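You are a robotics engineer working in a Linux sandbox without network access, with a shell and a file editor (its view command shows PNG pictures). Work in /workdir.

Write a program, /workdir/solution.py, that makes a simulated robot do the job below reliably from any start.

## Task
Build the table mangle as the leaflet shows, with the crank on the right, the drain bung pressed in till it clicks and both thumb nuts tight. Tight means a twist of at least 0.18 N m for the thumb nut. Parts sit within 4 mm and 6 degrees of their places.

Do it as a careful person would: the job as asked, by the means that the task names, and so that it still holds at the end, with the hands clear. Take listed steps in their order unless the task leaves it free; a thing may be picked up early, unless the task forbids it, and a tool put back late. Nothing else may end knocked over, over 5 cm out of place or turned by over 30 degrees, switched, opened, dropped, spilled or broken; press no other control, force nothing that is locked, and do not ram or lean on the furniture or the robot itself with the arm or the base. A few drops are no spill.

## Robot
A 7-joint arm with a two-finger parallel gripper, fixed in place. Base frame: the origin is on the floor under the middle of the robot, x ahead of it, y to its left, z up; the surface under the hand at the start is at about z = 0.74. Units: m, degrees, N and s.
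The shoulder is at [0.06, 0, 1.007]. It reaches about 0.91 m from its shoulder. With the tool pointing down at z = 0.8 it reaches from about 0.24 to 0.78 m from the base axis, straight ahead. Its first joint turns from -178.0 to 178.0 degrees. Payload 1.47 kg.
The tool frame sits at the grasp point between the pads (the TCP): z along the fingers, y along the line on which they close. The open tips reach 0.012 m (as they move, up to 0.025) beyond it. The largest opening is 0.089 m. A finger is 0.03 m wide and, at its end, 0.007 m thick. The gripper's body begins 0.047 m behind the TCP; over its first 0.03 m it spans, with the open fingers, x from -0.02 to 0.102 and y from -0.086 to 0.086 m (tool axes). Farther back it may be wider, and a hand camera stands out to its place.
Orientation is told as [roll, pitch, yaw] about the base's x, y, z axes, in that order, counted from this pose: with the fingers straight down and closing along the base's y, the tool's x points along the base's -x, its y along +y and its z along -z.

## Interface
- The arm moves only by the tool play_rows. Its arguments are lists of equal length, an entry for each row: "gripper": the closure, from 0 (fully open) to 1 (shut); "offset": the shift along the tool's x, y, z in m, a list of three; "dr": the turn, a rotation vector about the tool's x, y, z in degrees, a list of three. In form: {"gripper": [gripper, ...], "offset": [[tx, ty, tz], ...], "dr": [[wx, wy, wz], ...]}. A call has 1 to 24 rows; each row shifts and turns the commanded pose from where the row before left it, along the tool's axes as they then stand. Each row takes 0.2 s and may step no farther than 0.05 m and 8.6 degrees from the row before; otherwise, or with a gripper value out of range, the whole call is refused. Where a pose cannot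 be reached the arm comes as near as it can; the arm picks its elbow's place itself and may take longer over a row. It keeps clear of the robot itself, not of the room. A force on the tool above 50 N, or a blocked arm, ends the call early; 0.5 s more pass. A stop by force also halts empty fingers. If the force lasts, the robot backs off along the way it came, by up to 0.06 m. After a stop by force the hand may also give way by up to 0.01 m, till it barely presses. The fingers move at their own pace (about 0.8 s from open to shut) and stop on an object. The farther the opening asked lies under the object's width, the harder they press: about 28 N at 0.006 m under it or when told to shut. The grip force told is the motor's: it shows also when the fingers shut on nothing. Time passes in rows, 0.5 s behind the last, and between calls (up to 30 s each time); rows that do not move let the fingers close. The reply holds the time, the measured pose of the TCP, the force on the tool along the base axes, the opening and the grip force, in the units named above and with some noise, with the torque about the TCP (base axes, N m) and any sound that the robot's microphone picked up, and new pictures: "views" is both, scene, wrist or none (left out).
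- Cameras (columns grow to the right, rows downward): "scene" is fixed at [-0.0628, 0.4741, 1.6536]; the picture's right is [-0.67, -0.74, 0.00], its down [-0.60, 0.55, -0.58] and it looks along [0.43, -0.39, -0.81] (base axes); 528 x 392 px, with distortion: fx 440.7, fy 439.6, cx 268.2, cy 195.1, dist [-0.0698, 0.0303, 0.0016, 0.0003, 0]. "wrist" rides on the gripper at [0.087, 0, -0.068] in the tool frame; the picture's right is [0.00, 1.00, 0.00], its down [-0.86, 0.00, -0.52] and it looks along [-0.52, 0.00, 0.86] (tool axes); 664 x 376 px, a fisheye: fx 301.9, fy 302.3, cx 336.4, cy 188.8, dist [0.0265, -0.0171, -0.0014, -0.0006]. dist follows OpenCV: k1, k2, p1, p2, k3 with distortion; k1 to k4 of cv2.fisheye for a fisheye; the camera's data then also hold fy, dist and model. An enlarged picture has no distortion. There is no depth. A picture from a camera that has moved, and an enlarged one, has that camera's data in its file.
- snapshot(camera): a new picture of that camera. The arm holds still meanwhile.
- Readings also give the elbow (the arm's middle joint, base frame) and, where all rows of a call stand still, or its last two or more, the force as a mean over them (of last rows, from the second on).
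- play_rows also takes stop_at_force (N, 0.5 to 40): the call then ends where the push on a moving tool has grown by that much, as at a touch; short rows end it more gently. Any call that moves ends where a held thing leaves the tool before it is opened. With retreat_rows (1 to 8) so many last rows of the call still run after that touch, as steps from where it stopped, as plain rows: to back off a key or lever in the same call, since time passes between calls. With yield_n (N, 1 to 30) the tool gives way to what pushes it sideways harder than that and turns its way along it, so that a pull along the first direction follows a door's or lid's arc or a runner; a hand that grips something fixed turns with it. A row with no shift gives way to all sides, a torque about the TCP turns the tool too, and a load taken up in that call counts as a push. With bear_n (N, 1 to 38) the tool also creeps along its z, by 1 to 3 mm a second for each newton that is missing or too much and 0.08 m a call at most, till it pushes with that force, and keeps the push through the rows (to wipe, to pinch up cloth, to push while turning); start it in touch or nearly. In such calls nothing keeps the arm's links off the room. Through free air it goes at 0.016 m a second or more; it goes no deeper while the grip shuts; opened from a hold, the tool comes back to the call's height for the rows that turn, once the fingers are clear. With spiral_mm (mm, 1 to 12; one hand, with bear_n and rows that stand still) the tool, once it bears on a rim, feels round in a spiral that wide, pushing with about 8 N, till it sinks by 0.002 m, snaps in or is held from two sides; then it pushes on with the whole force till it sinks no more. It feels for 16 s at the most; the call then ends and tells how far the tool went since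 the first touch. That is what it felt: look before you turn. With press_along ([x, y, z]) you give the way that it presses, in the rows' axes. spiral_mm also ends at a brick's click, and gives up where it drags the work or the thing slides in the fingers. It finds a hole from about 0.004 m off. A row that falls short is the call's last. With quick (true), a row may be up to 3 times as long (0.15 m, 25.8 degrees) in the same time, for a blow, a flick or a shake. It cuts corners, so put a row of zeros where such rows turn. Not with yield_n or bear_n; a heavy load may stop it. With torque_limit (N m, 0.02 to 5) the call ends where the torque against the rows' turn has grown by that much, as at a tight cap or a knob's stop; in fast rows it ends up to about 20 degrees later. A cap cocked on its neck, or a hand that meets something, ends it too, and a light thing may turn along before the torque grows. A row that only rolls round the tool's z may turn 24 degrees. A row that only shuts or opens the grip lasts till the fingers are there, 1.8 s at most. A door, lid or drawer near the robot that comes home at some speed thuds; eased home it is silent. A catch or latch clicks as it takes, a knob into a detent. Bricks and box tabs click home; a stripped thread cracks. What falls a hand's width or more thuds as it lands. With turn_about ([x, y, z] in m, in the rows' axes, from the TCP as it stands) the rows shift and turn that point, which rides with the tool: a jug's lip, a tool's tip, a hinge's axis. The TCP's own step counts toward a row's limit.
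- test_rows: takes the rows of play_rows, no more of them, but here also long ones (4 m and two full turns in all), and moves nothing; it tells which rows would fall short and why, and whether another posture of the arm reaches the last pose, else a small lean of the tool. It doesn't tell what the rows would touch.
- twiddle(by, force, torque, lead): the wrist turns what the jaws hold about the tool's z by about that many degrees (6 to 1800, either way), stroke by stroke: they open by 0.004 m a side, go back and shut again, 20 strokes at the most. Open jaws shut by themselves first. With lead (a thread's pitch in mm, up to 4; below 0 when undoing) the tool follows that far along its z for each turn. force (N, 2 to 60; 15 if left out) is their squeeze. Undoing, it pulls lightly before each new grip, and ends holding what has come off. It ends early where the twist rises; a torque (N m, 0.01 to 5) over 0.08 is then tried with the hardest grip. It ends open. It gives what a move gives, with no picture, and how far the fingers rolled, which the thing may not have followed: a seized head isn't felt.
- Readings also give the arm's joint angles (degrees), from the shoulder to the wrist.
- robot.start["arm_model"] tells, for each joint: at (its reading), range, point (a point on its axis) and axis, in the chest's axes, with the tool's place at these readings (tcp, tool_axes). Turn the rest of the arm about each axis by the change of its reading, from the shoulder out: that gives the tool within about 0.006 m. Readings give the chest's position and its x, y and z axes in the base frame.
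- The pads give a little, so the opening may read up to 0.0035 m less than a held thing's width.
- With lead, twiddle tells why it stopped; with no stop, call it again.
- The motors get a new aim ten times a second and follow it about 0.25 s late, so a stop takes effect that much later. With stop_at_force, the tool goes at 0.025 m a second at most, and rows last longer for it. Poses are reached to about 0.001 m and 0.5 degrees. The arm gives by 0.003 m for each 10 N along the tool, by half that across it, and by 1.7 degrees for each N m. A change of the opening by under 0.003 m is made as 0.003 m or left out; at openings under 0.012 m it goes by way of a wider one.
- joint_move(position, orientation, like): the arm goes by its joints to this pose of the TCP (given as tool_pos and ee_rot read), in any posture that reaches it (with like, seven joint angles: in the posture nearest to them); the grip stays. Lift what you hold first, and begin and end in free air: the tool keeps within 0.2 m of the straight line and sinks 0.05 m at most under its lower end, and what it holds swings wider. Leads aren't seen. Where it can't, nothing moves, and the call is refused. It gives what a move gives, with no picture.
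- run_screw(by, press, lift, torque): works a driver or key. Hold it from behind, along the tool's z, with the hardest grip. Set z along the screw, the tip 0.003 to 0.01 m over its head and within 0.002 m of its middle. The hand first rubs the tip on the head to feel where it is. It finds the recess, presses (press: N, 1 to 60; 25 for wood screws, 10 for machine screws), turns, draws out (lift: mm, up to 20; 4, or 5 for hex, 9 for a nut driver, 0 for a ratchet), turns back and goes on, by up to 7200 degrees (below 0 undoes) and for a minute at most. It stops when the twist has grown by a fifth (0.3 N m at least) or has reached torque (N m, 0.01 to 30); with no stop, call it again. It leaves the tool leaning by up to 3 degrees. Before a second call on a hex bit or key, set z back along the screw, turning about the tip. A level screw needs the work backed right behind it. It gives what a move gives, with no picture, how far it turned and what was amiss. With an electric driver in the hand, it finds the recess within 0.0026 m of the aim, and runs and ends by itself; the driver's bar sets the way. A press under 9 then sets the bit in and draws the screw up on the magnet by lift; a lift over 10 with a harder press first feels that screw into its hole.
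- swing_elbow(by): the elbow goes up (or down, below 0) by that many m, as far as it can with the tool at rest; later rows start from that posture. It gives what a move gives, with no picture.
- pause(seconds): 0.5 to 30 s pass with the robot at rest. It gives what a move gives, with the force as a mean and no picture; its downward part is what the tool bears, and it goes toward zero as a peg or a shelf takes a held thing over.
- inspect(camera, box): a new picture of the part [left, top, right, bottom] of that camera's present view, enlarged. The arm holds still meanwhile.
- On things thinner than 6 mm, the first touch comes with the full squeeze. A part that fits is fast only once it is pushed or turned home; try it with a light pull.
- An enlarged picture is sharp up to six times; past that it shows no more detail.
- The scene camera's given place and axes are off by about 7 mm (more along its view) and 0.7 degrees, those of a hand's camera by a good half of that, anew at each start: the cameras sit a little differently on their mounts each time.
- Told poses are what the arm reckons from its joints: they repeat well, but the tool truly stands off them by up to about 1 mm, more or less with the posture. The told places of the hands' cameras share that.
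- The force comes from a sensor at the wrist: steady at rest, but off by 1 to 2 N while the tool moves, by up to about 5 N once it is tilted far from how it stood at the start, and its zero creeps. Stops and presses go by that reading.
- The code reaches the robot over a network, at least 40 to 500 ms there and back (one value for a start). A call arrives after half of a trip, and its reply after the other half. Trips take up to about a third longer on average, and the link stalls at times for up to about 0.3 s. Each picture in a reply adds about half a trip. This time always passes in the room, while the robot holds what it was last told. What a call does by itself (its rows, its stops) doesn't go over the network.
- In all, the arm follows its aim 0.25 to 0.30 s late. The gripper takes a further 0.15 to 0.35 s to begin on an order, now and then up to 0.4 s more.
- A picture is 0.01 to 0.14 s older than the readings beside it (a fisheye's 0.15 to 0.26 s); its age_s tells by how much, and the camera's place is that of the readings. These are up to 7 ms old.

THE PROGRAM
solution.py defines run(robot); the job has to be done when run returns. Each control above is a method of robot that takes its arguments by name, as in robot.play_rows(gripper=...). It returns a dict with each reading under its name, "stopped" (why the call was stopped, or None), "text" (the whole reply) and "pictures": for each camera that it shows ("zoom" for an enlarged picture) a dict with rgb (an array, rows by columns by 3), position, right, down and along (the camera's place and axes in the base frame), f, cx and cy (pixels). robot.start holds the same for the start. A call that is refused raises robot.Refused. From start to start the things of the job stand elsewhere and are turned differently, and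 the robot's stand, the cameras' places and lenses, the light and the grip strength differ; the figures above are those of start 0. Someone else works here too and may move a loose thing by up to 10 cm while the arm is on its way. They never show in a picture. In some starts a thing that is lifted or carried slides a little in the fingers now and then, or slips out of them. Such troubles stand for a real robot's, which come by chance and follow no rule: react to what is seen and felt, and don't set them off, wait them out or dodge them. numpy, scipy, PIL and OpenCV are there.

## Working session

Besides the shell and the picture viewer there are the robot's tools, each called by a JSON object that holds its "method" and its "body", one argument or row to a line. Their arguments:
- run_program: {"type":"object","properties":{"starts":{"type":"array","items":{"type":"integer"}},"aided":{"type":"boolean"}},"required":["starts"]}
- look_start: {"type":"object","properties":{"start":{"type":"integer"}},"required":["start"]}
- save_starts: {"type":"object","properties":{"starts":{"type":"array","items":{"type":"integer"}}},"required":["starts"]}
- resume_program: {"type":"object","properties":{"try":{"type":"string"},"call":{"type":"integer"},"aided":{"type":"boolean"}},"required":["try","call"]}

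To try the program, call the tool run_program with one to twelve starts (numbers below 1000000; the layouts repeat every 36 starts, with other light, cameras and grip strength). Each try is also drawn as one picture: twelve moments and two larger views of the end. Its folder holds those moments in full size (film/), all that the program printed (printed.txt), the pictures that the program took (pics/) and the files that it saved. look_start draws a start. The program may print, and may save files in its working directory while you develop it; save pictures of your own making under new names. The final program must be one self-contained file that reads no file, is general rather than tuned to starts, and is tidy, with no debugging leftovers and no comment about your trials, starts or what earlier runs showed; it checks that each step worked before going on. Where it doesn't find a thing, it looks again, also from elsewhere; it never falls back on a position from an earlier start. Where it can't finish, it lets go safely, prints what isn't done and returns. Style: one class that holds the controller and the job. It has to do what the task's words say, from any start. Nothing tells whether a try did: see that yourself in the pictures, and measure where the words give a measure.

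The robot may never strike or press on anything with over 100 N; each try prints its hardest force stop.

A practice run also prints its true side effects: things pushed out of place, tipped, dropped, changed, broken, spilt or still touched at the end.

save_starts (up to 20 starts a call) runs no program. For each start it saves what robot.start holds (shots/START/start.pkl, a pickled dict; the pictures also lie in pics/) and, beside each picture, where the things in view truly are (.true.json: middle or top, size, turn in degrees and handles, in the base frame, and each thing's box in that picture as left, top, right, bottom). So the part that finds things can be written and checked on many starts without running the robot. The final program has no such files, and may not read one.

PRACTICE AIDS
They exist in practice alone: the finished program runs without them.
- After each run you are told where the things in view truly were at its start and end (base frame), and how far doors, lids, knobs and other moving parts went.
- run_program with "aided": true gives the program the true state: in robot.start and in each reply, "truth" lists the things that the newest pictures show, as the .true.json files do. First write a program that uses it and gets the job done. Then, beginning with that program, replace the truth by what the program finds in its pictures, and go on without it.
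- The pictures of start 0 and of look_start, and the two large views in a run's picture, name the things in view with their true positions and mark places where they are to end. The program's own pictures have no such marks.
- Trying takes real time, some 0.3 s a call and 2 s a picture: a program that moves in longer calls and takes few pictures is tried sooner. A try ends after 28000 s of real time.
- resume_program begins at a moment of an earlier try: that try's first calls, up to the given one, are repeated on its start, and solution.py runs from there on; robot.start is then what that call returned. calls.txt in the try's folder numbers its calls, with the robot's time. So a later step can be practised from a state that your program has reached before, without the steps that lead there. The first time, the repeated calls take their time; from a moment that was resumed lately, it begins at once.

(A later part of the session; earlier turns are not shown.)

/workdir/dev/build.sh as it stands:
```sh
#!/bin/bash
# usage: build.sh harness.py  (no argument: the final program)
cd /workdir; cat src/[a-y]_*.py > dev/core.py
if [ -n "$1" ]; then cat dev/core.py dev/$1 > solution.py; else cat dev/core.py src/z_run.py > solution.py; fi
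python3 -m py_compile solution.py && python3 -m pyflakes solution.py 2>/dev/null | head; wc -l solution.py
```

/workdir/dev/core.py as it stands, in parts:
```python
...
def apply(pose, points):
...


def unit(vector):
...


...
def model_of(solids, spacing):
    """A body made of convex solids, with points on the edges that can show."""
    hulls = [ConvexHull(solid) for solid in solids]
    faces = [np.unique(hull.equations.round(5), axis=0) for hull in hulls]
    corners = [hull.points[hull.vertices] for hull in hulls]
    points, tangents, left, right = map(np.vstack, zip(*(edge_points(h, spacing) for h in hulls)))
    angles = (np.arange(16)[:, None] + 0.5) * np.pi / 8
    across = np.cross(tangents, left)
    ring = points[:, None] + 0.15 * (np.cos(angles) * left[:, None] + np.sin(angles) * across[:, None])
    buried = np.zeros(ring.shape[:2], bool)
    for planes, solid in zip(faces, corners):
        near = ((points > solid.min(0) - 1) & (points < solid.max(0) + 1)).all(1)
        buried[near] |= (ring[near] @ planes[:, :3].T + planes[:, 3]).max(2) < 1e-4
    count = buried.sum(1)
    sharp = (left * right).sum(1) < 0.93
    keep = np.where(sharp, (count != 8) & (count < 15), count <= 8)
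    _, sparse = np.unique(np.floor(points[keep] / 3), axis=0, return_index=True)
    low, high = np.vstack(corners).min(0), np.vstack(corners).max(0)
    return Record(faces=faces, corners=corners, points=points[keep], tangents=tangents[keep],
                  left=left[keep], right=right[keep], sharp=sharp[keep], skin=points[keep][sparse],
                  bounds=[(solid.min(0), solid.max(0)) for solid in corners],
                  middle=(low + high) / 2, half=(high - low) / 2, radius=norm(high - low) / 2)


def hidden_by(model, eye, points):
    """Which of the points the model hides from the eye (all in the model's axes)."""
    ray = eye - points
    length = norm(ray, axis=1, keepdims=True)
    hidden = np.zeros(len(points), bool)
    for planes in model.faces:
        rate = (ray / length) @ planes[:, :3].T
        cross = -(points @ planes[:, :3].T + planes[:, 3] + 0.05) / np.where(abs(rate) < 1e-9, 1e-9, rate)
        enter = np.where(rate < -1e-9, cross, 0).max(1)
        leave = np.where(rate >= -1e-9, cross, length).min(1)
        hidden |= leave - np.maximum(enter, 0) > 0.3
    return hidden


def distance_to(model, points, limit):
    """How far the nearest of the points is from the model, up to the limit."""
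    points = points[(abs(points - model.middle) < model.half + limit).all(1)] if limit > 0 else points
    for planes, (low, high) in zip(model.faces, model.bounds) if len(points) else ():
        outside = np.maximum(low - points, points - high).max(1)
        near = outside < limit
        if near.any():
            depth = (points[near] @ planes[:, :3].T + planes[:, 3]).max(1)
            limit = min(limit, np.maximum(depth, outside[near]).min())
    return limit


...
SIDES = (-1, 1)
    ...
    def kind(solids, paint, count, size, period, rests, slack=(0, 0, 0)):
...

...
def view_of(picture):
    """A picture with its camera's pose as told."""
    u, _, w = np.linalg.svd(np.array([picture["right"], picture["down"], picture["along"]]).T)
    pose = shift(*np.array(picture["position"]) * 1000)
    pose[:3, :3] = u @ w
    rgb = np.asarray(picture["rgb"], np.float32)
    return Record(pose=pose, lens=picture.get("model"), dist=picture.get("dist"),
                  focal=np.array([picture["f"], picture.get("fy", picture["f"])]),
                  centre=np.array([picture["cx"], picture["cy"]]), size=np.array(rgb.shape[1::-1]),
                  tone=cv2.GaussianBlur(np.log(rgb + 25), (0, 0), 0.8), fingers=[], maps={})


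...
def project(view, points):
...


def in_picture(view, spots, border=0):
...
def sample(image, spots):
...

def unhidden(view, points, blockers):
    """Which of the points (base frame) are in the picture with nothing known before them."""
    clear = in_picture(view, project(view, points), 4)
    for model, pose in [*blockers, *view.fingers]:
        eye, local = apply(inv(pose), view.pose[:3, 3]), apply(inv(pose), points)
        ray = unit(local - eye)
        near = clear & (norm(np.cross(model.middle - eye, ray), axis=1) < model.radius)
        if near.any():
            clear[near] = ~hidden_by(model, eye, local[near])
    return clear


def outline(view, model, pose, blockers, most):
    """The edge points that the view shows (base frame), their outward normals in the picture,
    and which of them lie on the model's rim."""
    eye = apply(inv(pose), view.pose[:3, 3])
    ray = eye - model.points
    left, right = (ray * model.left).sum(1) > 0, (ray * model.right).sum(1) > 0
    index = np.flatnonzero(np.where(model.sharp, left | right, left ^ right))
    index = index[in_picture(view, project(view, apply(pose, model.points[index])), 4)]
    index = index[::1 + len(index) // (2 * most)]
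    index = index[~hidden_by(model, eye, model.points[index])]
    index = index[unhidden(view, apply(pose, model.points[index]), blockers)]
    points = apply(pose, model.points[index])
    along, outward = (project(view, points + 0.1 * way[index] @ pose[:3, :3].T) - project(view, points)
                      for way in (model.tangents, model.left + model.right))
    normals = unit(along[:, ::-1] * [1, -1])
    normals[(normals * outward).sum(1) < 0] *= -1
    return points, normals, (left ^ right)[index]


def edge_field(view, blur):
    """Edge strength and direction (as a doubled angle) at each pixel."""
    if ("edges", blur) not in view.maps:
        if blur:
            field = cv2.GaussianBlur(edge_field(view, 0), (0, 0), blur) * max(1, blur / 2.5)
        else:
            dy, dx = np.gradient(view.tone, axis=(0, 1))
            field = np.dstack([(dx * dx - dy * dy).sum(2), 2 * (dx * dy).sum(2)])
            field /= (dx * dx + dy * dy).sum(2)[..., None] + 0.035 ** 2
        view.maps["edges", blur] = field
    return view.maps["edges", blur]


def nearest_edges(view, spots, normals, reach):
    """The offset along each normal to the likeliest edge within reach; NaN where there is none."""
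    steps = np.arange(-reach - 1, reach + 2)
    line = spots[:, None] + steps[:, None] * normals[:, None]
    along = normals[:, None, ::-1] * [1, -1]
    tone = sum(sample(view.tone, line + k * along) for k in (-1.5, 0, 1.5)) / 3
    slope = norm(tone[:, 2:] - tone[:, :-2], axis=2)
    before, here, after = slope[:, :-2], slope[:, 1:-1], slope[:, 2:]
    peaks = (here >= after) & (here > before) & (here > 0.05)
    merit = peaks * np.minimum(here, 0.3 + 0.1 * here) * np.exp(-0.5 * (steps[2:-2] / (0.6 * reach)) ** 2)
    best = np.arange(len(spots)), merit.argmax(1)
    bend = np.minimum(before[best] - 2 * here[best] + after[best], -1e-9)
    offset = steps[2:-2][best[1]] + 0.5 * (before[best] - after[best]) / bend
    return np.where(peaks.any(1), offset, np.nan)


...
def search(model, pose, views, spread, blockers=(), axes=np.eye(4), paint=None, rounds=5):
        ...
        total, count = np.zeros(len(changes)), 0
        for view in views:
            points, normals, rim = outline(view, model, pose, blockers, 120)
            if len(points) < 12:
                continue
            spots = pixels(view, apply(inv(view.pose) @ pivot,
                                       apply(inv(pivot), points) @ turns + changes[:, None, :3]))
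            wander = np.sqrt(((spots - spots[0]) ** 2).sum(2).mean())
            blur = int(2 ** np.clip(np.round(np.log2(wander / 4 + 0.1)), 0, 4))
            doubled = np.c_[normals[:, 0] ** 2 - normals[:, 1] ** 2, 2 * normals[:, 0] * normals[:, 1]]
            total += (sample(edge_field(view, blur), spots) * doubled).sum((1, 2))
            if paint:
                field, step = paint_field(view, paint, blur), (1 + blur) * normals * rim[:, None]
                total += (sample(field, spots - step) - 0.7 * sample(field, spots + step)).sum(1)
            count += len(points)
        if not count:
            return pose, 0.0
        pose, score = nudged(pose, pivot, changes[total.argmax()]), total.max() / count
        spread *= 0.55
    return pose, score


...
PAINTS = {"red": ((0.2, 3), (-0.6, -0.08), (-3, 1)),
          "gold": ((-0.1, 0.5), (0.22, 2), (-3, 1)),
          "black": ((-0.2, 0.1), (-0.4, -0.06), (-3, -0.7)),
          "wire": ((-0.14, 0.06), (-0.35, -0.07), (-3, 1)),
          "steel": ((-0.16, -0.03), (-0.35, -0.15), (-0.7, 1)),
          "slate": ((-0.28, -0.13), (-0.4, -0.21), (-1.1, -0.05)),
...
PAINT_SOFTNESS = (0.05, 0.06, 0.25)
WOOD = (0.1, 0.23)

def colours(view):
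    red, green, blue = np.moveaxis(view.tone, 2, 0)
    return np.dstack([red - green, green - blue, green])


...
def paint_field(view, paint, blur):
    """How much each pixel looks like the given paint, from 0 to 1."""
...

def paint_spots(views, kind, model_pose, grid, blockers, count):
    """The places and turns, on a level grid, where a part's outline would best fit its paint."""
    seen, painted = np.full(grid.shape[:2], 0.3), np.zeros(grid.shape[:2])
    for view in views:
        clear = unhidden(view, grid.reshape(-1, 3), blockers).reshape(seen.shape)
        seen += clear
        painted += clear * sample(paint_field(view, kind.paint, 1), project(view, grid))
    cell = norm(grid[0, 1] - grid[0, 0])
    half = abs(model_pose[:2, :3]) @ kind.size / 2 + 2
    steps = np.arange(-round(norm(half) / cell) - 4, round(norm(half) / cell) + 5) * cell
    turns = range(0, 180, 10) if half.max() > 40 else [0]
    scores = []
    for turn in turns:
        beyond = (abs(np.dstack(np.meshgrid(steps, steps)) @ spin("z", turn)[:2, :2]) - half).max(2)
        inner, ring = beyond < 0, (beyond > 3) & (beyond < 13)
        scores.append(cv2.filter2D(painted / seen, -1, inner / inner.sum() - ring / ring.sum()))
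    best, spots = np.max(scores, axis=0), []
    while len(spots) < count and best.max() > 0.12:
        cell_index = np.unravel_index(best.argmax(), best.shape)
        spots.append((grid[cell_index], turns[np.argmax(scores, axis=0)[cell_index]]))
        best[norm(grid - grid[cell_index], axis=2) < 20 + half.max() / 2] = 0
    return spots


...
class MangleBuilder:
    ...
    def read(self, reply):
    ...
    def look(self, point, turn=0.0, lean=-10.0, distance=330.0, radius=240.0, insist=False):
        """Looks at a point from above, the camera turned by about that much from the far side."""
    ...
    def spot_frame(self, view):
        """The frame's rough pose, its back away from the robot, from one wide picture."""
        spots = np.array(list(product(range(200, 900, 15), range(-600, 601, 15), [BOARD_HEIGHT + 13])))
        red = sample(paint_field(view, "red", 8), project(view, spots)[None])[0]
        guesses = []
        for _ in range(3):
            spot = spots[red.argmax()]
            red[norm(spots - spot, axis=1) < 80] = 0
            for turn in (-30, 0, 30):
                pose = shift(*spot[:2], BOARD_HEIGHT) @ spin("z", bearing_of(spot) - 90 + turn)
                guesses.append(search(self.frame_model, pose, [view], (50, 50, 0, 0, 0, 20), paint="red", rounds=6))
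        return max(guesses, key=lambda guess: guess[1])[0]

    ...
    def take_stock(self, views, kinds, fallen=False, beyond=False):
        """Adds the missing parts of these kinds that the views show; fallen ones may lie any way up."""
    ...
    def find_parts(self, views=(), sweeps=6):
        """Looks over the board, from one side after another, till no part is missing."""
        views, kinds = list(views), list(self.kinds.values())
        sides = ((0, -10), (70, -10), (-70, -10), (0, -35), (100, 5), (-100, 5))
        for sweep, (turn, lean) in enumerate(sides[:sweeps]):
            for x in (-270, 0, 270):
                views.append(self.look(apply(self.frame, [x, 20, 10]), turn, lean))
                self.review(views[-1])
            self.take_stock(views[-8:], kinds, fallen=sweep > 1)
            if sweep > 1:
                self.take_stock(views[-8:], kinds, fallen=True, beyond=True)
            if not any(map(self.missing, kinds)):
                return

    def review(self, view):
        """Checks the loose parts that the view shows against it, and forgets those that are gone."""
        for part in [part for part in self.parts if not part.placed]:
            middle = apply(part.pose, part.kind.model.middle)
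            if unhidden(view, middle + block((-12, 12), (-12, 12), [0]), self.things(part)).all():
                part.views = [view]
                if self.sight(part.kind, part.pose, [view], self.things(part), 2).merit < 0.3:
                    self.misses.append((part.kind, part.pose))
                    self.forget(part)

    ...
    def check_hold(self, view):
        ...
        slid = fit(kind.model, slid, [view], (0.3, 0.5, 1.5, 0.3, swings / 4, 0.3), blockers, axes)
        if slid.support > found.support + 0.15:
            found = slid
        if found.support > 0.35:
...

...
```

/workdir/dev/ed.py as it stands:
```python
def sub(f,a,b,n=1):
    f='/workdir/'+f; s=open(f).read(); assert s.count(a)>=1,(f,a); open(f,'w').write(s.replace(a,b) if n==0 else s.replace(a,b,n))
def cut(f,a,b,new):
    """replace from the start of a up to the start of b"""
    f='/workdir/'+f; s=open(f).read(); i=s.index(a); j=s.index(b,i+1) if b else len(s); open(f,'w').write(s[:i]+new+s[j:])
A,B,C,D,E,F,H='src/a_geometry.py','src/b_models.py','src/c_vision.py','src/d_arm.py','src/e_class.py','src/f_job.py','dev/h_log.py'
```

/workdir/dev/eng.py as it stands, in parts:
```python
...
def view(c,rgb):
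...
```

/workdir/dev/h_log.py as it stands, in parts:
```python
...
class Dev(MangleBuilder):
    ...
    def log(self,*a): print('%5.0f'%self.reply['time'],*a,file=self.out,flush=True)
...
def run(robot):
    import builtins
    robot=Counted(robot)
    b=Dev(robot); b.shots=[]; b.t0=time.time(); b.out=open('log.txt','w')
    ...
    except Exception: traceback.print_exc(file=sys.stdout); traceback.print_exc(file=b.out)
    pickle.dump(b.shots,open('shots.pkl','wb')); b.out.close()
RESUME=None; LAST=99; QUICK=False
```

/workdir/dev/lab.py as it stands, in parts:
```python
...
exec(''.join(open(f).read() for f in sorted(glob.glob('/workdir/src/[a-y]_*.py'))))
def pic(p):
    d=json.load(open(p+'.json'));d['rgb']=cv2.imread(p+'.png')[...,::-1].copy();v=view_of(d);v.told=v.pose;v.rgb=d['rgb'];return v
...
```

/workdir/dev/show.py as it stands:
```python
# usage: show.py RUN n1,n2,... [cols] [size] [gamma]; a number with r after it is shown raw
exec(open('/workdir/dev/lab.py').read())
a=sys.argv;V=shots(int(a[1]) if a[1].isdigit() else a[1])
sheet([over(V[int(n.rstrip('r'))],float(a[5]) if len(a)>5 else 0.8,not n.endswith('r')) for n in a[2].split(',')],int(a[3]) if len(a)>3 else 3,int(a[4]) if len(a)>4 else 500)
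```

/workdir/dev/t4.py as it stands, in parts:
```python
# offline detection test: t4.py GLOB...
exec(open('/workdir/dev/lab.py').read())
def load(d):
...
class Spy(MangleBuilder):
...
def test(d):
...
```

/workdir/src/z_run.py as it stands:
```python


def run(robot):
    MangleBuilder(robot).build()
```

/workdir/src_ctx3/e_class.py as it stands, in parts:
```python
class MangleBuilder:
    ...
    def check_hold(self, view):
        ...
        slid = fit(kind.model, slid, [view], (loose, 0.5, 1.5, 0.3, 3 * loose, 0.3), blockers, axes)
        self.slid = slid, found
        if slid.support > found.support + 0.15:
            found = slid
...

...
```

```bash
cd /workdir; python3 - <<'E'
exec(open('dev/ed.py').read())
sub(C,"fingers=[], maps={})","fingers=[], edges=None, paint=None)")
cut(C,"def edge_field(","def nearest_edges(",'''def pyramid(field):
    """The field blurred by 1, 2, 4, 8 and 16 pixels; each level is half the size of the one before."""
    levels = [cv2.GaussianBlur(field.astype(np.float32), (0, 0), 1)]
    while len(levels) < 5:
        levels.append(cv2.GaussianBlur(cv2.pyrDown(levels[-1]), (0, 0), 0.75))
    return levels


def edges_at(view, spots, level):
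    """Edge strength and direction (as a doubled angle) at the spots, blurred to a level of the pyramid."""
    if view.edges is None:
        dy, dx = np.gradient(view.tone, axis=(0, 1))
        field = np.dstack([(dx * dx - dy * dy).sum(2), 2 * (dx * dy).sum(2)])
        view.edges = pyramid(field / ((dx * dx + dy * dy).sum(2)[..., None] + 0.035 ** 2))
    return sample(view.edges[level], spots / 2 ** level) * max(1, 2 ** level / 2.5)


''')
sub(C,'''            blur = int(2 ** np.clip(np.round(np.log2(wander / 4 + 0.1)), 0, 4))
''','''            level = int(np.clip(np.round(np.log2(wander / 4 + 0.1)), 0, 4))
''')
sub(C,"(sample(edge_field(view, blur), spots) * doubled)","(edges_at(view, spots, level) * doubled)")
sub(C,'''                field, step = paint_field(view, paint, blur), (1 + blur) * normals * rim[:, None]
                total += (sample(field, spots - step) - 0.7 * sample(field, spots + step)).sum(1)
''','''                step = (1 + 2 ** level) * normals * rim[:, None]
                inside, outside = (paint_at(view, paint, spots + s * step, level) for s in SIDES)
                total += (inside - 0.7 * outside).sum(1)
''')
cut(C,"def colours(view):","def paint_spots(",'''def wood_among(colours):
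    """The colour of the board: the commonest of the bright, mildly warm ones."""
    woody = colours[(abs(colours[:, :2] - WOOD) < (0.12, 0.13)).all(1) & (colours[:, 2] > 4.5)]
    if len(woody) < 0.04 * len(colours):
        return np.array([*WOOD, 5.25])
    return np.median(woody[woody[:, 2] >= np.percentile(woody[:, 2], 35)], axis=0)


def paint_at(view, paint, spots, level=0):
    """How much the spots look like the given paint, from 0 to 1, blurred to a level of the pyramid."""
    if view.paint != paint:
        red, green, blue = cv2.split(view.tone)
        colours, field = (red - green, green - blue, green), np.ones_like(red)
        wood = wood_among(np.column_stack([colour[::4, ::4].ravel() for colour in colours]))
        for colour, (low, high), softness in zip(colours, (PAINTS[paint] + wood[:, None]).tolist(), PAINT_SOFTNESS):
            field = np.minimum(field, 0.5 + np.minimum(colour - low, high - colour) / softness)
        view.paint, view.painted = paint, pyramid(np.maximum(field, 0))
    return sample(view.painted[level], spots / 2 ** level)


''')
sub(C,"sample(paint_field(view, kind.paint, 1), project(view, grid))","paint_at(view, kind.paint, project(view, grid))")
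sub(E,'''sample(paint_field(view, "red", 8), project(view, spots)[None])[0]''','''paint_at(view, "red", project(view, spots)[None], 3)[0]''')
sub(E,'''                views.append(self.look(apply(self.frame, [x, 20, 10]), turn, lean))
''','''                views = [*views[-7:], self.look(apply(self.frame, [x, 20, 10]), turn, lean)]
''')
sub(E,"self.take_stock(views[-8:], kinds, fallen=sweep > 1)","self.take_stock(views, kinds, fallen=sweep > 1)")
sub(E,"self.take_stock(views[-8:], kinds, fallen=True","self.take_stock(views, kinds, fallen=True")
sub(E,"views, kinds = list(views), list(self.kinds.values())","kinds = list(self.kinds.values())")
sub(E,"                part.views = [view]\n","                part.views = [] if part.kind.small else [view]\n")
sub(E,"        if slid.support > found.support + 0.15:","        self.slid = slid, found\n        if slid.support > found.support + 0.15:")
sub('src/z_run.py',"def run(robot):\n","def run(robot):\n    cv2.setNumThreads(1)\n")
sub(H,"    import builtins\n","    import builtins,resource; cv2.setNumThreads(1)\n")
sub(H,"b.out.close()","b.log('mem',resource.getrusage(resource.RUSAGE_SELF).ru_maxrss//1024,'cpu %.0f'%time.process_time()); b.out.close()")
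sub('dev/lab.py',"def pic(p):","cv2.setNumThreads(1)\ndef pic(p):")
E
cat > /tmp/mem.py <<'E'
exec(open('/workdir/dev/t4.py').read().split("if __name__")[0])
import resource,cProfile,pstats
print(resource.getrusage(resource.RUSAGE_SELF).ru_maxrss/1024)
cProfile.run("print(test('/workdir/runs/021_start4'))",'/tmp/prof')
print(resource.getrusage(resource.RUSAGE_SELF).ru_maxrss/1024)
pstats.Stats('/tmp/prof').sort_stats('tottime').print_stats(10)
E
python3 /tmp/mem.py | cut -c1-150 | grep -v '^$'; python3 dev/t4.py '021_start[457]' '021_start19' '020*' '010*' '011*'
```

```text
84.07421875
4 28s missing [] cra 0.68 pla 0.64 pan 0.63 blo 0.53 blo 0.46 bun 0.64 spr 0.67
390.75390625
Thu Dec 31 00:05:15 2026    /tmp/prof
         10579128 function calls (10567926 primitive calls) in 29.116 seconds
   Ordered by: internal time
   List reduced from 412 to 10 due to restriction <10>
   ncalls  tottime  percall  cumtime  percall filename:lineno(function)
   400924    8.357    0.000    8.357    0.000 {method 'reduce' of 'numpy.ufunc' objects}
    14469    6.000    0.000   11.884    0.001 <string>:120(hidden_by)
    33071    1.651    0.000    2.244    0.000 <string>:358(pixels)
   140030    1.546    0.000    1.562    0.000 <string>:41(apply)
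      299    1.364    0.005   15.062    0.050 <string>:469(search)
    12107    1.354    0.000    1.354    0.000 {remap}
     4433    0.610    0.000   15.691    0.004 <string>:386(unhidden)
4 34s missing [] cra 0.68 pla 0.64 pan 0.63 blo 0.53 blo 0.46 bun 0.64 spr 0.67
5 35s missing [] pan 0.70 blo 0.61 blo 0.62 bun 0.65 !bun 0.58 !bun 0.42
7 37s missing [] cra 0.67 pla 0.67 pan 0.64 pan 0.62 blo 0.65 blo 0.65 bun 0.63 !bun 0.30 !bun 0.34 !spr 0.38
19 24s missing [] pla 0.70 pan 0.66 blo 0.66 !spr 0.33 spr 0.64
1 34s missing [] cra 0.67 pla 0.69 pan 0.68 blo 0.60 blo 0.54 bun 0.49 !spr 0.36 spr 0.69
14 25s missing [] cra 0.67 pla 0.68 pan 0.62 pan 0.65 blo 0.52 blo 0.59 bea 0.68 !spr 0.34 spr 0.70
16 22s missing ['spring'] cra 0.68 pla 0.68 pan 0.67 spr 0.66 e3
32 28s missing [] pan 0.67 blo 0.61
10 24s missing [] pan 0.63 !pan 0.31 e25
11 24s missing [] pan 0.61 pan 0.62 blo 0.65
28 25s missing [] pla 0.63 pan 0.64 pan 0.65 blo 0.59 blo 0.66 bun 0.61 e3 !spr 0.33 spr 0.60
3 24s missing [] blo 0.66 blo 0.61 bun 0.67
33 28s missing [] cra 0.70 pla 0.65 pan 0.50 pan 0.59 blo 0.61 blo 0.61 spr 0.55
8 20s missing [] pan 0.65 blo 0.67 spr 0.69
9 19s missing [] cra 0.59 cra 0.60 pla 0.61 pan 0.68 blo 0.49 blo 0.55 bun 0.53 !spr 0.33 spr 0.56
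```

```bash
cd /workdir; python3 - <<'E'
exec(open('dev/ed.py').read())
cut(A,"def hidden_by(","def distance_to(",'''def hidden_by(model, eye, points):
    """Which of the points the model hides from the eye (all in the model's axes)."""
    length = norm(eye - points, axis=1)
    rays = (eye - points) / length[:, None]
    middles, radii = model.bounds.mean(1) - eye, norm(np.ptp(model.bounds, axis=1), axis=1) / 2
    passing = (middles @ rays.T) ** 2 > ((middles ** 2).sum(1) - radii ** 2)[:, None]
    hidden = np.zeros(len(points), bool)
    for index in np.flatnonzero(passing.any(1)):
        planes, near = model.faces[index], np.flatnonzero(passing[index] & ~hidden)
        rate = planes[:, :3] @ rays[near].T + 1e-9
        cross = -(planes[:, :3] @ points[near].T + planes[:, 3:] + 0.05) / rate
        enter = np.where(rate < 0, cross, 0).max(0)
        leave = np.where(rate > 0, cross, length[near]).min(0)
        hidden[near] = leave - np.maximum(enter, 0) > 0.3
    return hidden


''')
sub(A,"bounds=[(solid.min(0), solid.max(0)) for solid in corners],","bounds=np.array([(solid.min(0), solid.max(0)) for solid in corners]),")
cut(C,"def unhidden(","def outline(",'''def unhidden(view, points, blockers):
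    """Which of the points (base frame) are in the picture with nothing known before them."""
    clear = in_picture(view, project(view, points), 4)
    eye = view.pose[:3, 3]
    rays = unit(points - eye)
    for model, pose in [*blockers, *view.fingers]:
        middle = apply(pose, model.middle) - eye
        near = clear & ((rays @ middle) ** 2 > middle @ middle - model.radius ** 2)
        if near.any():
            back = inv(pose)
            clear[near] = ~hidden_by(model, apply(back, eye), apply(back, points[near]))
    return clear


''')
E
python3 /tmp/mem.py | cut -c1-150 | grep -v '^$'
cat > /tmp/x.py <<'E'
exec(open('/workdir/dev/t4.py').read().split("if __name__")[0])
F,V=load('/workdir/runs/021_start5')
class R: start=pickle.load(open(f'/workdir/shots/5/start.pkl','rb'))
b=Spy(R);b.finds=[];b.frame=F;b.take_stock(V,list(b.kinds.values()))
for k,f in b.finds:
    if k.name=='bung': print(round(f.merit,2),round(f.support,2),f.count,(inv(F)@f.pose)[:3,3].round(),f.pose[2,2].round(1))
for p in b.parts: print(p.kind.name,(inv(F)@p.pose)[:3,3].round())
E
python3 /tmp/x.py
```

```text
84.2421875
4 16s missing [] cra 0.68 pla 0.64 pan 0.63 blo 0.53 blo 0.46 bun 0.64 spr 0.67
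391.00390625
Thu Dec 31 00:09:35 2026    /tmp/prof
         4924412 function calls (4921130 primitive calls) in 16.580 seconds
   Ordered by: internal time
   List reduced from 415 to 10 due to restriction <10>
   ncalls  tottime  percall  cumtime  percall filename:lineno(function)
   263265    2.818    0.000    2.818    0.000 {method 'reduce' of 'numpy.ufunc' objects}
    14469    1.957    0.000    2.996    0.000 <string>:120(hidden_by)
    33071    1.711    0.000    2.349    0.000 <string>:361(pixels)
    12107    1.419    0.000    1.419    0.000 {remap}
      299    1.412    0.005   11.246    0.038 <string>:474(search)
   117967    1.377    0.000    1.390    0.000 <string>:41(apply)
     4433    0.447    0.000    3.194    0.001 <string>:389(unhidden)
     4065    0.369    0.000    5.287    0.001 <string>:403(outline)
       18    0.305    0.017    0.482    0.027 <string>:96(model_of)
0.65 0.78 751 [ -87. -128.    8.] 0.0
0.21 0.49 644 [-366. -112.   26.] -1.0
0.58 0.84 190 [346.  -7.   8.] 0.0
0.04 0.3 558 [-362.  -86.    9.] 0.0
0.07 0.38 486 [-273. -121.    9.] 0.0
0.05 0.25 600 [-216. -118.    9.] 0.0
0.42 0.67 852 [174. 125.  26.] -1.0
0.11 0.4 735 [163. 210.   8.] 0.0
0.11 0.42 649 [-351. -113.   26.] -1.0
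0.08 0.39 484 [-308. -121.    9.] 0.0
crank roller [ 224. -105.   28.]
plain roller [-270.   40.   28.]
pan [-290.  -80.   -0.]
bar [-275.  120.    9.]
guard [269. 160.   1.]
block [354.   6.   0.]
block [227. 109.   0.]
bearing [180.  15.   0.]
bearing [257. -17.   0.]
nut [360.  85.   0.]
nut [300. 109.   0.]
bung [ -87. -128.    8.]
spring [175. 126.  -1.]
spring [218.  55.  -1.]
```

```bash
cd /workdir; dev/build.sh h_log.py; echo "QUICK=True" >> solution.py
```

```text
1586 solution.py
```

{"method": "run_program", "body": {
  "starts": [2,4]
}}

```text
start 2: the program ran to its end; ended at 815 s after 413 calls; force stops 0; side effects: none; picture: runs/022_start2/film.png
truly, at the start (base frame, m): drip pan middle [0.43, 0.32, 0.759], turned -90.0 degrees; crank roller middle [0.419, -0.222, 0.771], turned 0.0 degrees; plain roller middle [0.55, 0.3, 0.776], turned 0.0 degrees; bronze bearing middle [0.525, -0.15, 0.762], turned -90.0 degrees; pressure block middle [0.506, -0.264, 0.765], turned 18.0 degrees; pressure spring middle [0.606, -0.121, 0.76], turned 151.0 degrees; bronze bearing middle [0.57, -0.189, 0.762], turned -96.0 degrees; pressure block middle [0.512, -0.327, 0.765], turned 11.0 degrees; pressure spring middle [0.61, -0.196, 0.76], turned 77.0 degrees; top bar middle [0.649, 0.32, 0.763], turned 88.0 degrees; splash guard middle [0.665, -0.24, 0.779], turned -90.0 degrees; thumb nut middle [0.57, -0.288, 0.757], turned 140.0 degrees; thumb nut middle [0.629, -0.319, 0.757], turned 159.0 degrees; drain bung middle [0.379, 0.048, 0.757], turned -171.0 degrees; mangle frame middle [0.514, 0.03, 0.846], turned -90.0 degrees; mangle board middle [0.53, 0.03, 0.751], turned -90.0 degrees
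truly, at the end (base frame, m): drip pan middle [0.511, 0.03, 0.773], turned -90.0 degrees; crank roller middle [0.512, 0.004, 0.803], turned 0.0 degrees; plain roller middle [0.51, 0.029, 0.862], turned -2.0 degrees; bronze bearing middle [0.51, -0.075, 0.812], turned -90.0 degrees; pressure block middle [0.51, 0.135, 0.889], turned 90.0 degrees; pressure spring middle [0.512, 0.135, 0.907], turned -124.0 degrees; bronze bearing middle [0.51, 0.135, 0.812], turned -90.0 degrees; pressure block middle [0.51, -0.075, 0.889], turned 90.0 degrees; pressure spring middle [0.511, -0.075, 0.908], turned 135.0 degrees; top bar middle [0.649, 0.32, 0.763], turned 88.0 degrees; splash guard middle [0.665, -0.24, 0.779], turned -90.0 degrees; thumb nut middle [0.57, -0.288, 0.757], turned 140.0 degrees; thumb nut middle [0.629, -0.319, 0.757], turned 159.0 degrees; drain bung middle [0.484, -0.026, 0.776], turned 42.0 degrees; mangle frame middle [0.514, 0.03, 0.846], turned -90.0 degrees; mangle board middle [0.53, 0.03, 0.751], turned -90.0 degrees
Stopped: a step went wrong too often. Not done: the right spring, the top bar, the left thumb nut, the right thumb nut, the splash guard.

start 4: the program ran to its end; ended at 1407 s after 782 calls; force stops 0; side effects: none; picture: runs/022_start4/film.png
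truly, at the start (base frame, m): drip pan middle [0.526, -0.055, 0.759], turned 47.0 degrees; crank roller middle [0.14, -0.453, 0.771], turned -45.0 degrees; plain roller middle [0.601, -0.177, 0.776], turned -45.0 degrees; bronze bearing middle [0.285, -0.48, 0.762], turned -2.0 degrees; pressure block middle [0.151, -0.547, 0.765], turned -33.0 degrees; pressure spring middle [0.355, -0.539, 0.76], turned 76.0 degrees; bronze bearing middle [0.274, -0.574, 0.762], turned 44.0 degrees; pressure block middle [0.115, -0.582, 0.765], turned 131.0 degrees; pressure spring middle [0.305, -0.598, 0.76], turned 110.0 degrees; top bar middle [0.661, -0.23, 0.763], turned -135.0 degrees; splash guard middle [0.301, -0.64, 0.779], turned -135.0 degrees; thumb nut middle [0.203, -0.583, 0.757], turned -171.0 degrees; thumb nut middle [0.187, -0.654, 0.757], turned -135.0 degrees; drain bung middle [0.396, -0.143, 0.757], turned 98.0 degrees
truly, at the end (base frame, m): drip pan middle [0.381, -0.34, 0.773], turned -134.0 degrees; crank roller middle [0.363, -0.357, 0.803], turned 135.0 degrees; plain roller middle [0.381, -0.34, 0.862], turned 136.0 degrees; bronze bearing middle [0.307, -0.414, 0.812], turned 45.0 degrees; pressure block middle [0.456, -0.265, 0.889], turned 45.0 degrees; pressure spring middle [0.457, -0.265, 0.907], turned 145.0 degrees; pressure block middle [0.307, -0.414, 0.889], turned -135.0 degrees; pressure spring middle [0.297, -0.597, 0.76], turned 125.0 degrees; top bar middle [0.661, -0.23, 0.763], turned -135.0 degrees; splash guard middle [0.301, -0.64, 0.779], turned -135.0 degrees; thumb nut middle [0.203, -0.583, 0.757], turned -171.0 degrees; thumb nut middle [0.187, -0.654, 0.757], turned -135.0 degrees; drain bung middle [0.323, -0.36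, 0.776], turned -26.0 degrees; mangle frame middle [0.385, -0.342, 0.846], turned -135.0 degrees; mangle board middle [0.396, -0.354, 0.751], turned -135.0 degrees
Stopped: a step went wrong too often. Not done: the left spring, the right spring, the top bar, the left thumb nut, the right thumb nut, the splash guard.
```

```bash
cd /workdir; grep -n "SAY\|SLIP\|==\|seat\|mem\|FORGET" runs/022_start2/log.txt | cut -c1-170 | head -50; echo; grep "SAY\|SLIP\|==\|seat\|mem\|FORGET" runs/022_start4/log.txt | cut -c1-170 | head -50
```

```text
3:   37 == 0 fit_pan () call 18 real 41
9:   72   SLIP pan after 2.0 s, 36 mm [-290.4 -79.3 35.0 | 0.1 0.1 0.2] call 34
10:   72   FORGET pan [-290.2 -79.6 -0.6 | -0.0 -0.1 0.0] pic 11 merit 0.96 firm 0.87
11:   72 SAY Trouble: the pan slipped out of the fingers. pic 11 call 34
22:  133   seat pan pic 19 merit 0.94 sup 0.89 n 746 off 0.7 [-0.1 0.7 13.4 | 0.0 -0.1 -0.2]
23:  133 == 1 fit_bung () call 64 real 143
41:  209   seat bung pic 28 merit 1.09 sup 0.86 n 217 off 2.1 [55.0 -29.5 13.2 | 0.1 -0.0 0.5]
45:  228   seat bung pic 29 merit 1.11 sup 0.83 n 233 off 0.4 [55.1 -27.7 13.0 | -0.1 -0.0 0.3]
46:  228 == 2 fit_bearing (-1,) call 117 real 258
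51:  247   SLIP bearing after 3.2 s, 244 mm [133.6 43.7 225.5 | 0.3 0.1 -4.2] call 128
52:  247   FORGET bearing [219.2 59.4 0.5 | 0.0 0.0 -5.6] pic 31 merit 1.18 firm 0.97
53:  247 SAY Trouble: the bearing slipped out of the fingers. pic 31 call 128
63:  300   seat bearing pic 38 merit 1.20 sup 0.98 n 524 off 0.6 [-104.5 0.1 50.2 | 0.2 0.2 0.3]
64:  300 == 3 fit_bearing (1,) call 156 real 352
73:  338   seat bearing pic 42 merit 1.16 sup 0.93 n 557 off 0.4 [104.9 -0.3 50.3 | 0.0 0.0 0.4]
74:  338 == 4 fit_crank_roller () call 176 real 407
83:  380   seat crank roller pic 46 merit 0.76 sup 0.83 n 498 off 1.5 [-1.5 0.2 69.0 | -20.0 0.1 -0.0]
84:  394 == 5 fit_plain_roller () call 202 real 477
93:  436   seat plain roller pic 50 merit 0.83 sup 0.89 n 391 off 0.7 [0.6 -0.1 113.2 | 0.0 0.0 -0.1]
94:  436 == 6 fit_block (-1,) call 223 real 530
103:  479   seat block pic 54 merit 0.93 sup 0.89 n 490 off 0.6 [-105.6 0.2 124.2 | -0.1 -0.0 -0.0]
104:  479 == 7 fit_block (1,) call 246 real 581
113:  522   seat block pic 58 merit 0.69 sup 0.87 n 488 off 0.4 [105.0 0.2 124.2 | -0.3 -0.1 -0.9]
114:  522 == 8 fit_spring (-1,) call 269 real 632
123:  563   seat spring pic 62 merit 0.41 sup 0.54 n 123 off 1.2 [-106.2 -0.1 147.8 | -0.2 -0.2 -0.6]
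124:  563 == 9 fit_spring (1,) call 290 real 684
133:  602   seat spring pic 66 merit 0.71 sup 0.73 n 118 off 3.6 [107.7 2.4 147.9 | 0.1 0.1 -0.1]
134:  602 SAY Trouble: the spring is not in its place. pic 66 call 311
137:  627   seat spring pic 70 merit 0.69 sup 0.70 n 118 off 3.7 [107.7 2.5 148.0 | 0.1 -0.0 0.1]
140:  666   FORGET spring [227.8 -156.9 7.7 | 2.1 90.0 -2.1] pic 77 merit 0.12 firm 0.51
143:  687 SAY Trouble: the hand has no room to take the spring. pic 81 call 344
146:  707 SAY Trouble: the hand has no room to take the spring. pic 85 call 355
149:  728 SAY Trouble: the hand has no room to take the spring. pic 89 call 366
152:  749 SAY Trouble: the hand has no room to take the spring. pic 93 call 377
155:  769 SAY Trouble: the hand has no room to take the spring. pic 97 call 388
158:  789 SAY Trouble: the hand has no room to take the spring. pic 101 call 399
161:  810 SAY Trouble: the hand has no room to take the spring. pic 105 call 410
162:  810 SAY Stopped: a step went wrong too often. Not done: the right spring, the top bar, the left thumb nut, the right thumb nut, the splash guard. pic 105 call 410
163:  815 mem 338 cpu 63

   36 == 0 fit_pan () call 18 real 44
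  106   seat pan pic 13 merit 0.92 sup 0.92 n 800 off 1.8 [1.5 -0.9 13.7 | -0.1 -0.1 0.2]
  106 == 1 fit_bung () call 46 real 116
  193   seat bung pic 22 merit 1.10 sup 0.82 n 221 off 1.5 [56.1 -30.2 13.3 | -0.2 -0.0 0.1]
  210   seat bung pic 23 merit 1.11 sup 0.82 n 233 off 0.5 [56.4 -28.3 13.2 | -0.3 -0.1 0.6]
  210 == 2 fit_bearing (-1,) call 105 real 239
  248   seat bearing pic 27 merit 1.19 sup 0.96 n 525 off 0.7 [-104.5 -0.2 50.3 | 0.1 0.3 -0.2]
  248 == 3 fit_bearing (1,) call 125 real 297
  290   seat bearing pic 31 merit 1.04 sup 0.93 n 566 off 0.5 [105.4 -0.2 50.3 | 0.0 -0.1 -0.3]
  290 == 4 fit_crank_roller () call 147 real 359
  338   seat crank roller pic 35 merit 0.60 sup 0.70 n 501 off 0.6 [-0.6 0.3 69.5 | -20.0 0.4 -0.4]
  351 == 5 fit_plain_roller () call 176 real 431
  406   seat plain roller pic 39 merit 0.73 sup 0.85 n 391 off 0.6 [0.4 -0.3 113.3 | 0.0 -0.0 -0.1]
  406 == 6 fit_block (-1,) call 202 real 498
  441   seat block pic 43 merit 0.77 sup 0.82 n 494 off 0.8 [-105.7 0.2 124.1 | -0.2 -0.2 -0.8]
  441 == 7 fit_block (1,) call 220 real 553
  486   seat block pic 47 merit 0.60 sup 0.77 n 541 off 0.8 [105.5 0.6 124.1 | 0.2 0.1 -0.4]
  486 == 8 fit_spring (-1,) call 243 real 610
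  522   seat spring pic 51 merit 0.81 sup 0.68 n 124 off 4.4 [-108.3 -3.0 148.2 | -0.2 -0.1 -1.1]
  522 SAY Trouble: the spring is not in its place. pic 51 call 262
  550   seat spring pic 55 merit 0.89 sup 0.72 n 122 off 4.1 [-107.8 -3.1 148.1 | 0.0 -0.2 -1.0]
  717 SAY Trouble: the spring does not go in. pic 78 call 355
  830 SAY Trouble: the spring does not go in. pic 90 call 425
  942 SAY Trouble: the spring does not go in. pic 102 call 494
 1056 SAY Trouble: the spring does not go in. pic 114 call 565
 1174 SAY Trouble: the spring does not go in. pic 126 call 638
 1280 SAY Trouble: the spring does not go in. pic 138 call 704
 1382 SAY Trouble: the spring does not go in. pic 150 call 768
 1382 SAY Stopped: a step went wrong too often. Not done: the left spring, the right spring, the top bar, the left thumb nut, the right thumb nut, the splash guard. pic 1
 1407 mem 338 cpu 96
```

```bash
cd /workdir; sed -n 124,146p runs/022_start2/log.txt | cut -c1-200; python3 dev/show.py 022_start2 62,66,66r,77 4 480 0.7
```

```text
  563 == 9 fit_spring (1,) call 290 real 684
  568   plan cost 11.5 lift 7.7 take [225.3 99.2 -0.3 | 0.0 0.0 6.4] grip [0.0 0.0 41.5 | 180.0 0.0 0.0] 2.6s
  580    sink 8.4 left 0.0 F [-0.8 -0.2 -0.2] 
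  583   picked pic 64 merit 0.83 firm 0.89 moved [1.0 0.0 -0.2 | 0.0 0.0 16.0] gap 15.1 F [-0.9 -0.4 -0.6] grip 18.4
  587    hold spring pic 65 0.87 104 [ 0.  -0.3 -0.4] [0. 0. 0.] alt 0.87/0.82 [ 0.  -0.3 -2.5] [-0. -0.  0.]
  587    frame 0.89 339 [-0.2 -0.5 0.2 | 0.0 0.0 -0.0]
  594    sink 18.3 left 0.0 F [-1.  -0.3 -0.4] [105.2 0.3 155.5 | -0.1 0.3 74.9]
  594    carried 11.7 s 285 mm
  602    frame 0.83 549 [-0.1 -0.0 -0.2 | 0.0 0.0 0.0]
  602   seat spring pic 66 merit 0.71 sup 0.73 n 118 off 3.6 [107.7 2.4 147.9 | 0.1 0.1 -0.1]
  602 SAY Trouble: the spring is not in its place. pic 66 call 311
  618   stock () {'fallen': False} [] missing ['spring'] 5.1s
  627    frame 0.83 539 [-0.2 0.3 -0.1 | 0.0 0.0 -0.0]
  627   seat spring pic 70 merit 0.69 sup 0.70 n 118 off 3.7 [107.7 2.5 148.0 | 0.1 -0.0 0.1]
  640   stock () {'fallen': False} [] missing ['spring'] 4.4s
  656   stock () {'fallen': False} ['spring[227.8 -156.9 7.7 | 2.1 90.0 -2.1]'] missing [] 5.2s
  666   FORGET spring [227.8 -156.9 7.7 | 2.1 90.0 -2.1] pic 77 merit 0.12 firm 0.51
  678   stock () {'fallen': False} ['spring[-61.4 31.6 24.8 | 124.2 6.6 -124.2]'] missing [] 4.4s
  687   plan None 0.0s
  687 SAY Trouble: the hand has no room to take the spring. pic 81 call 344
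  703   stock () {'fallen': False} [] missing [] 0.0s
  707   plan None 0.0s
  707 SAY Trouble: the hand has no room to take the spring. pic 85 call 355
```

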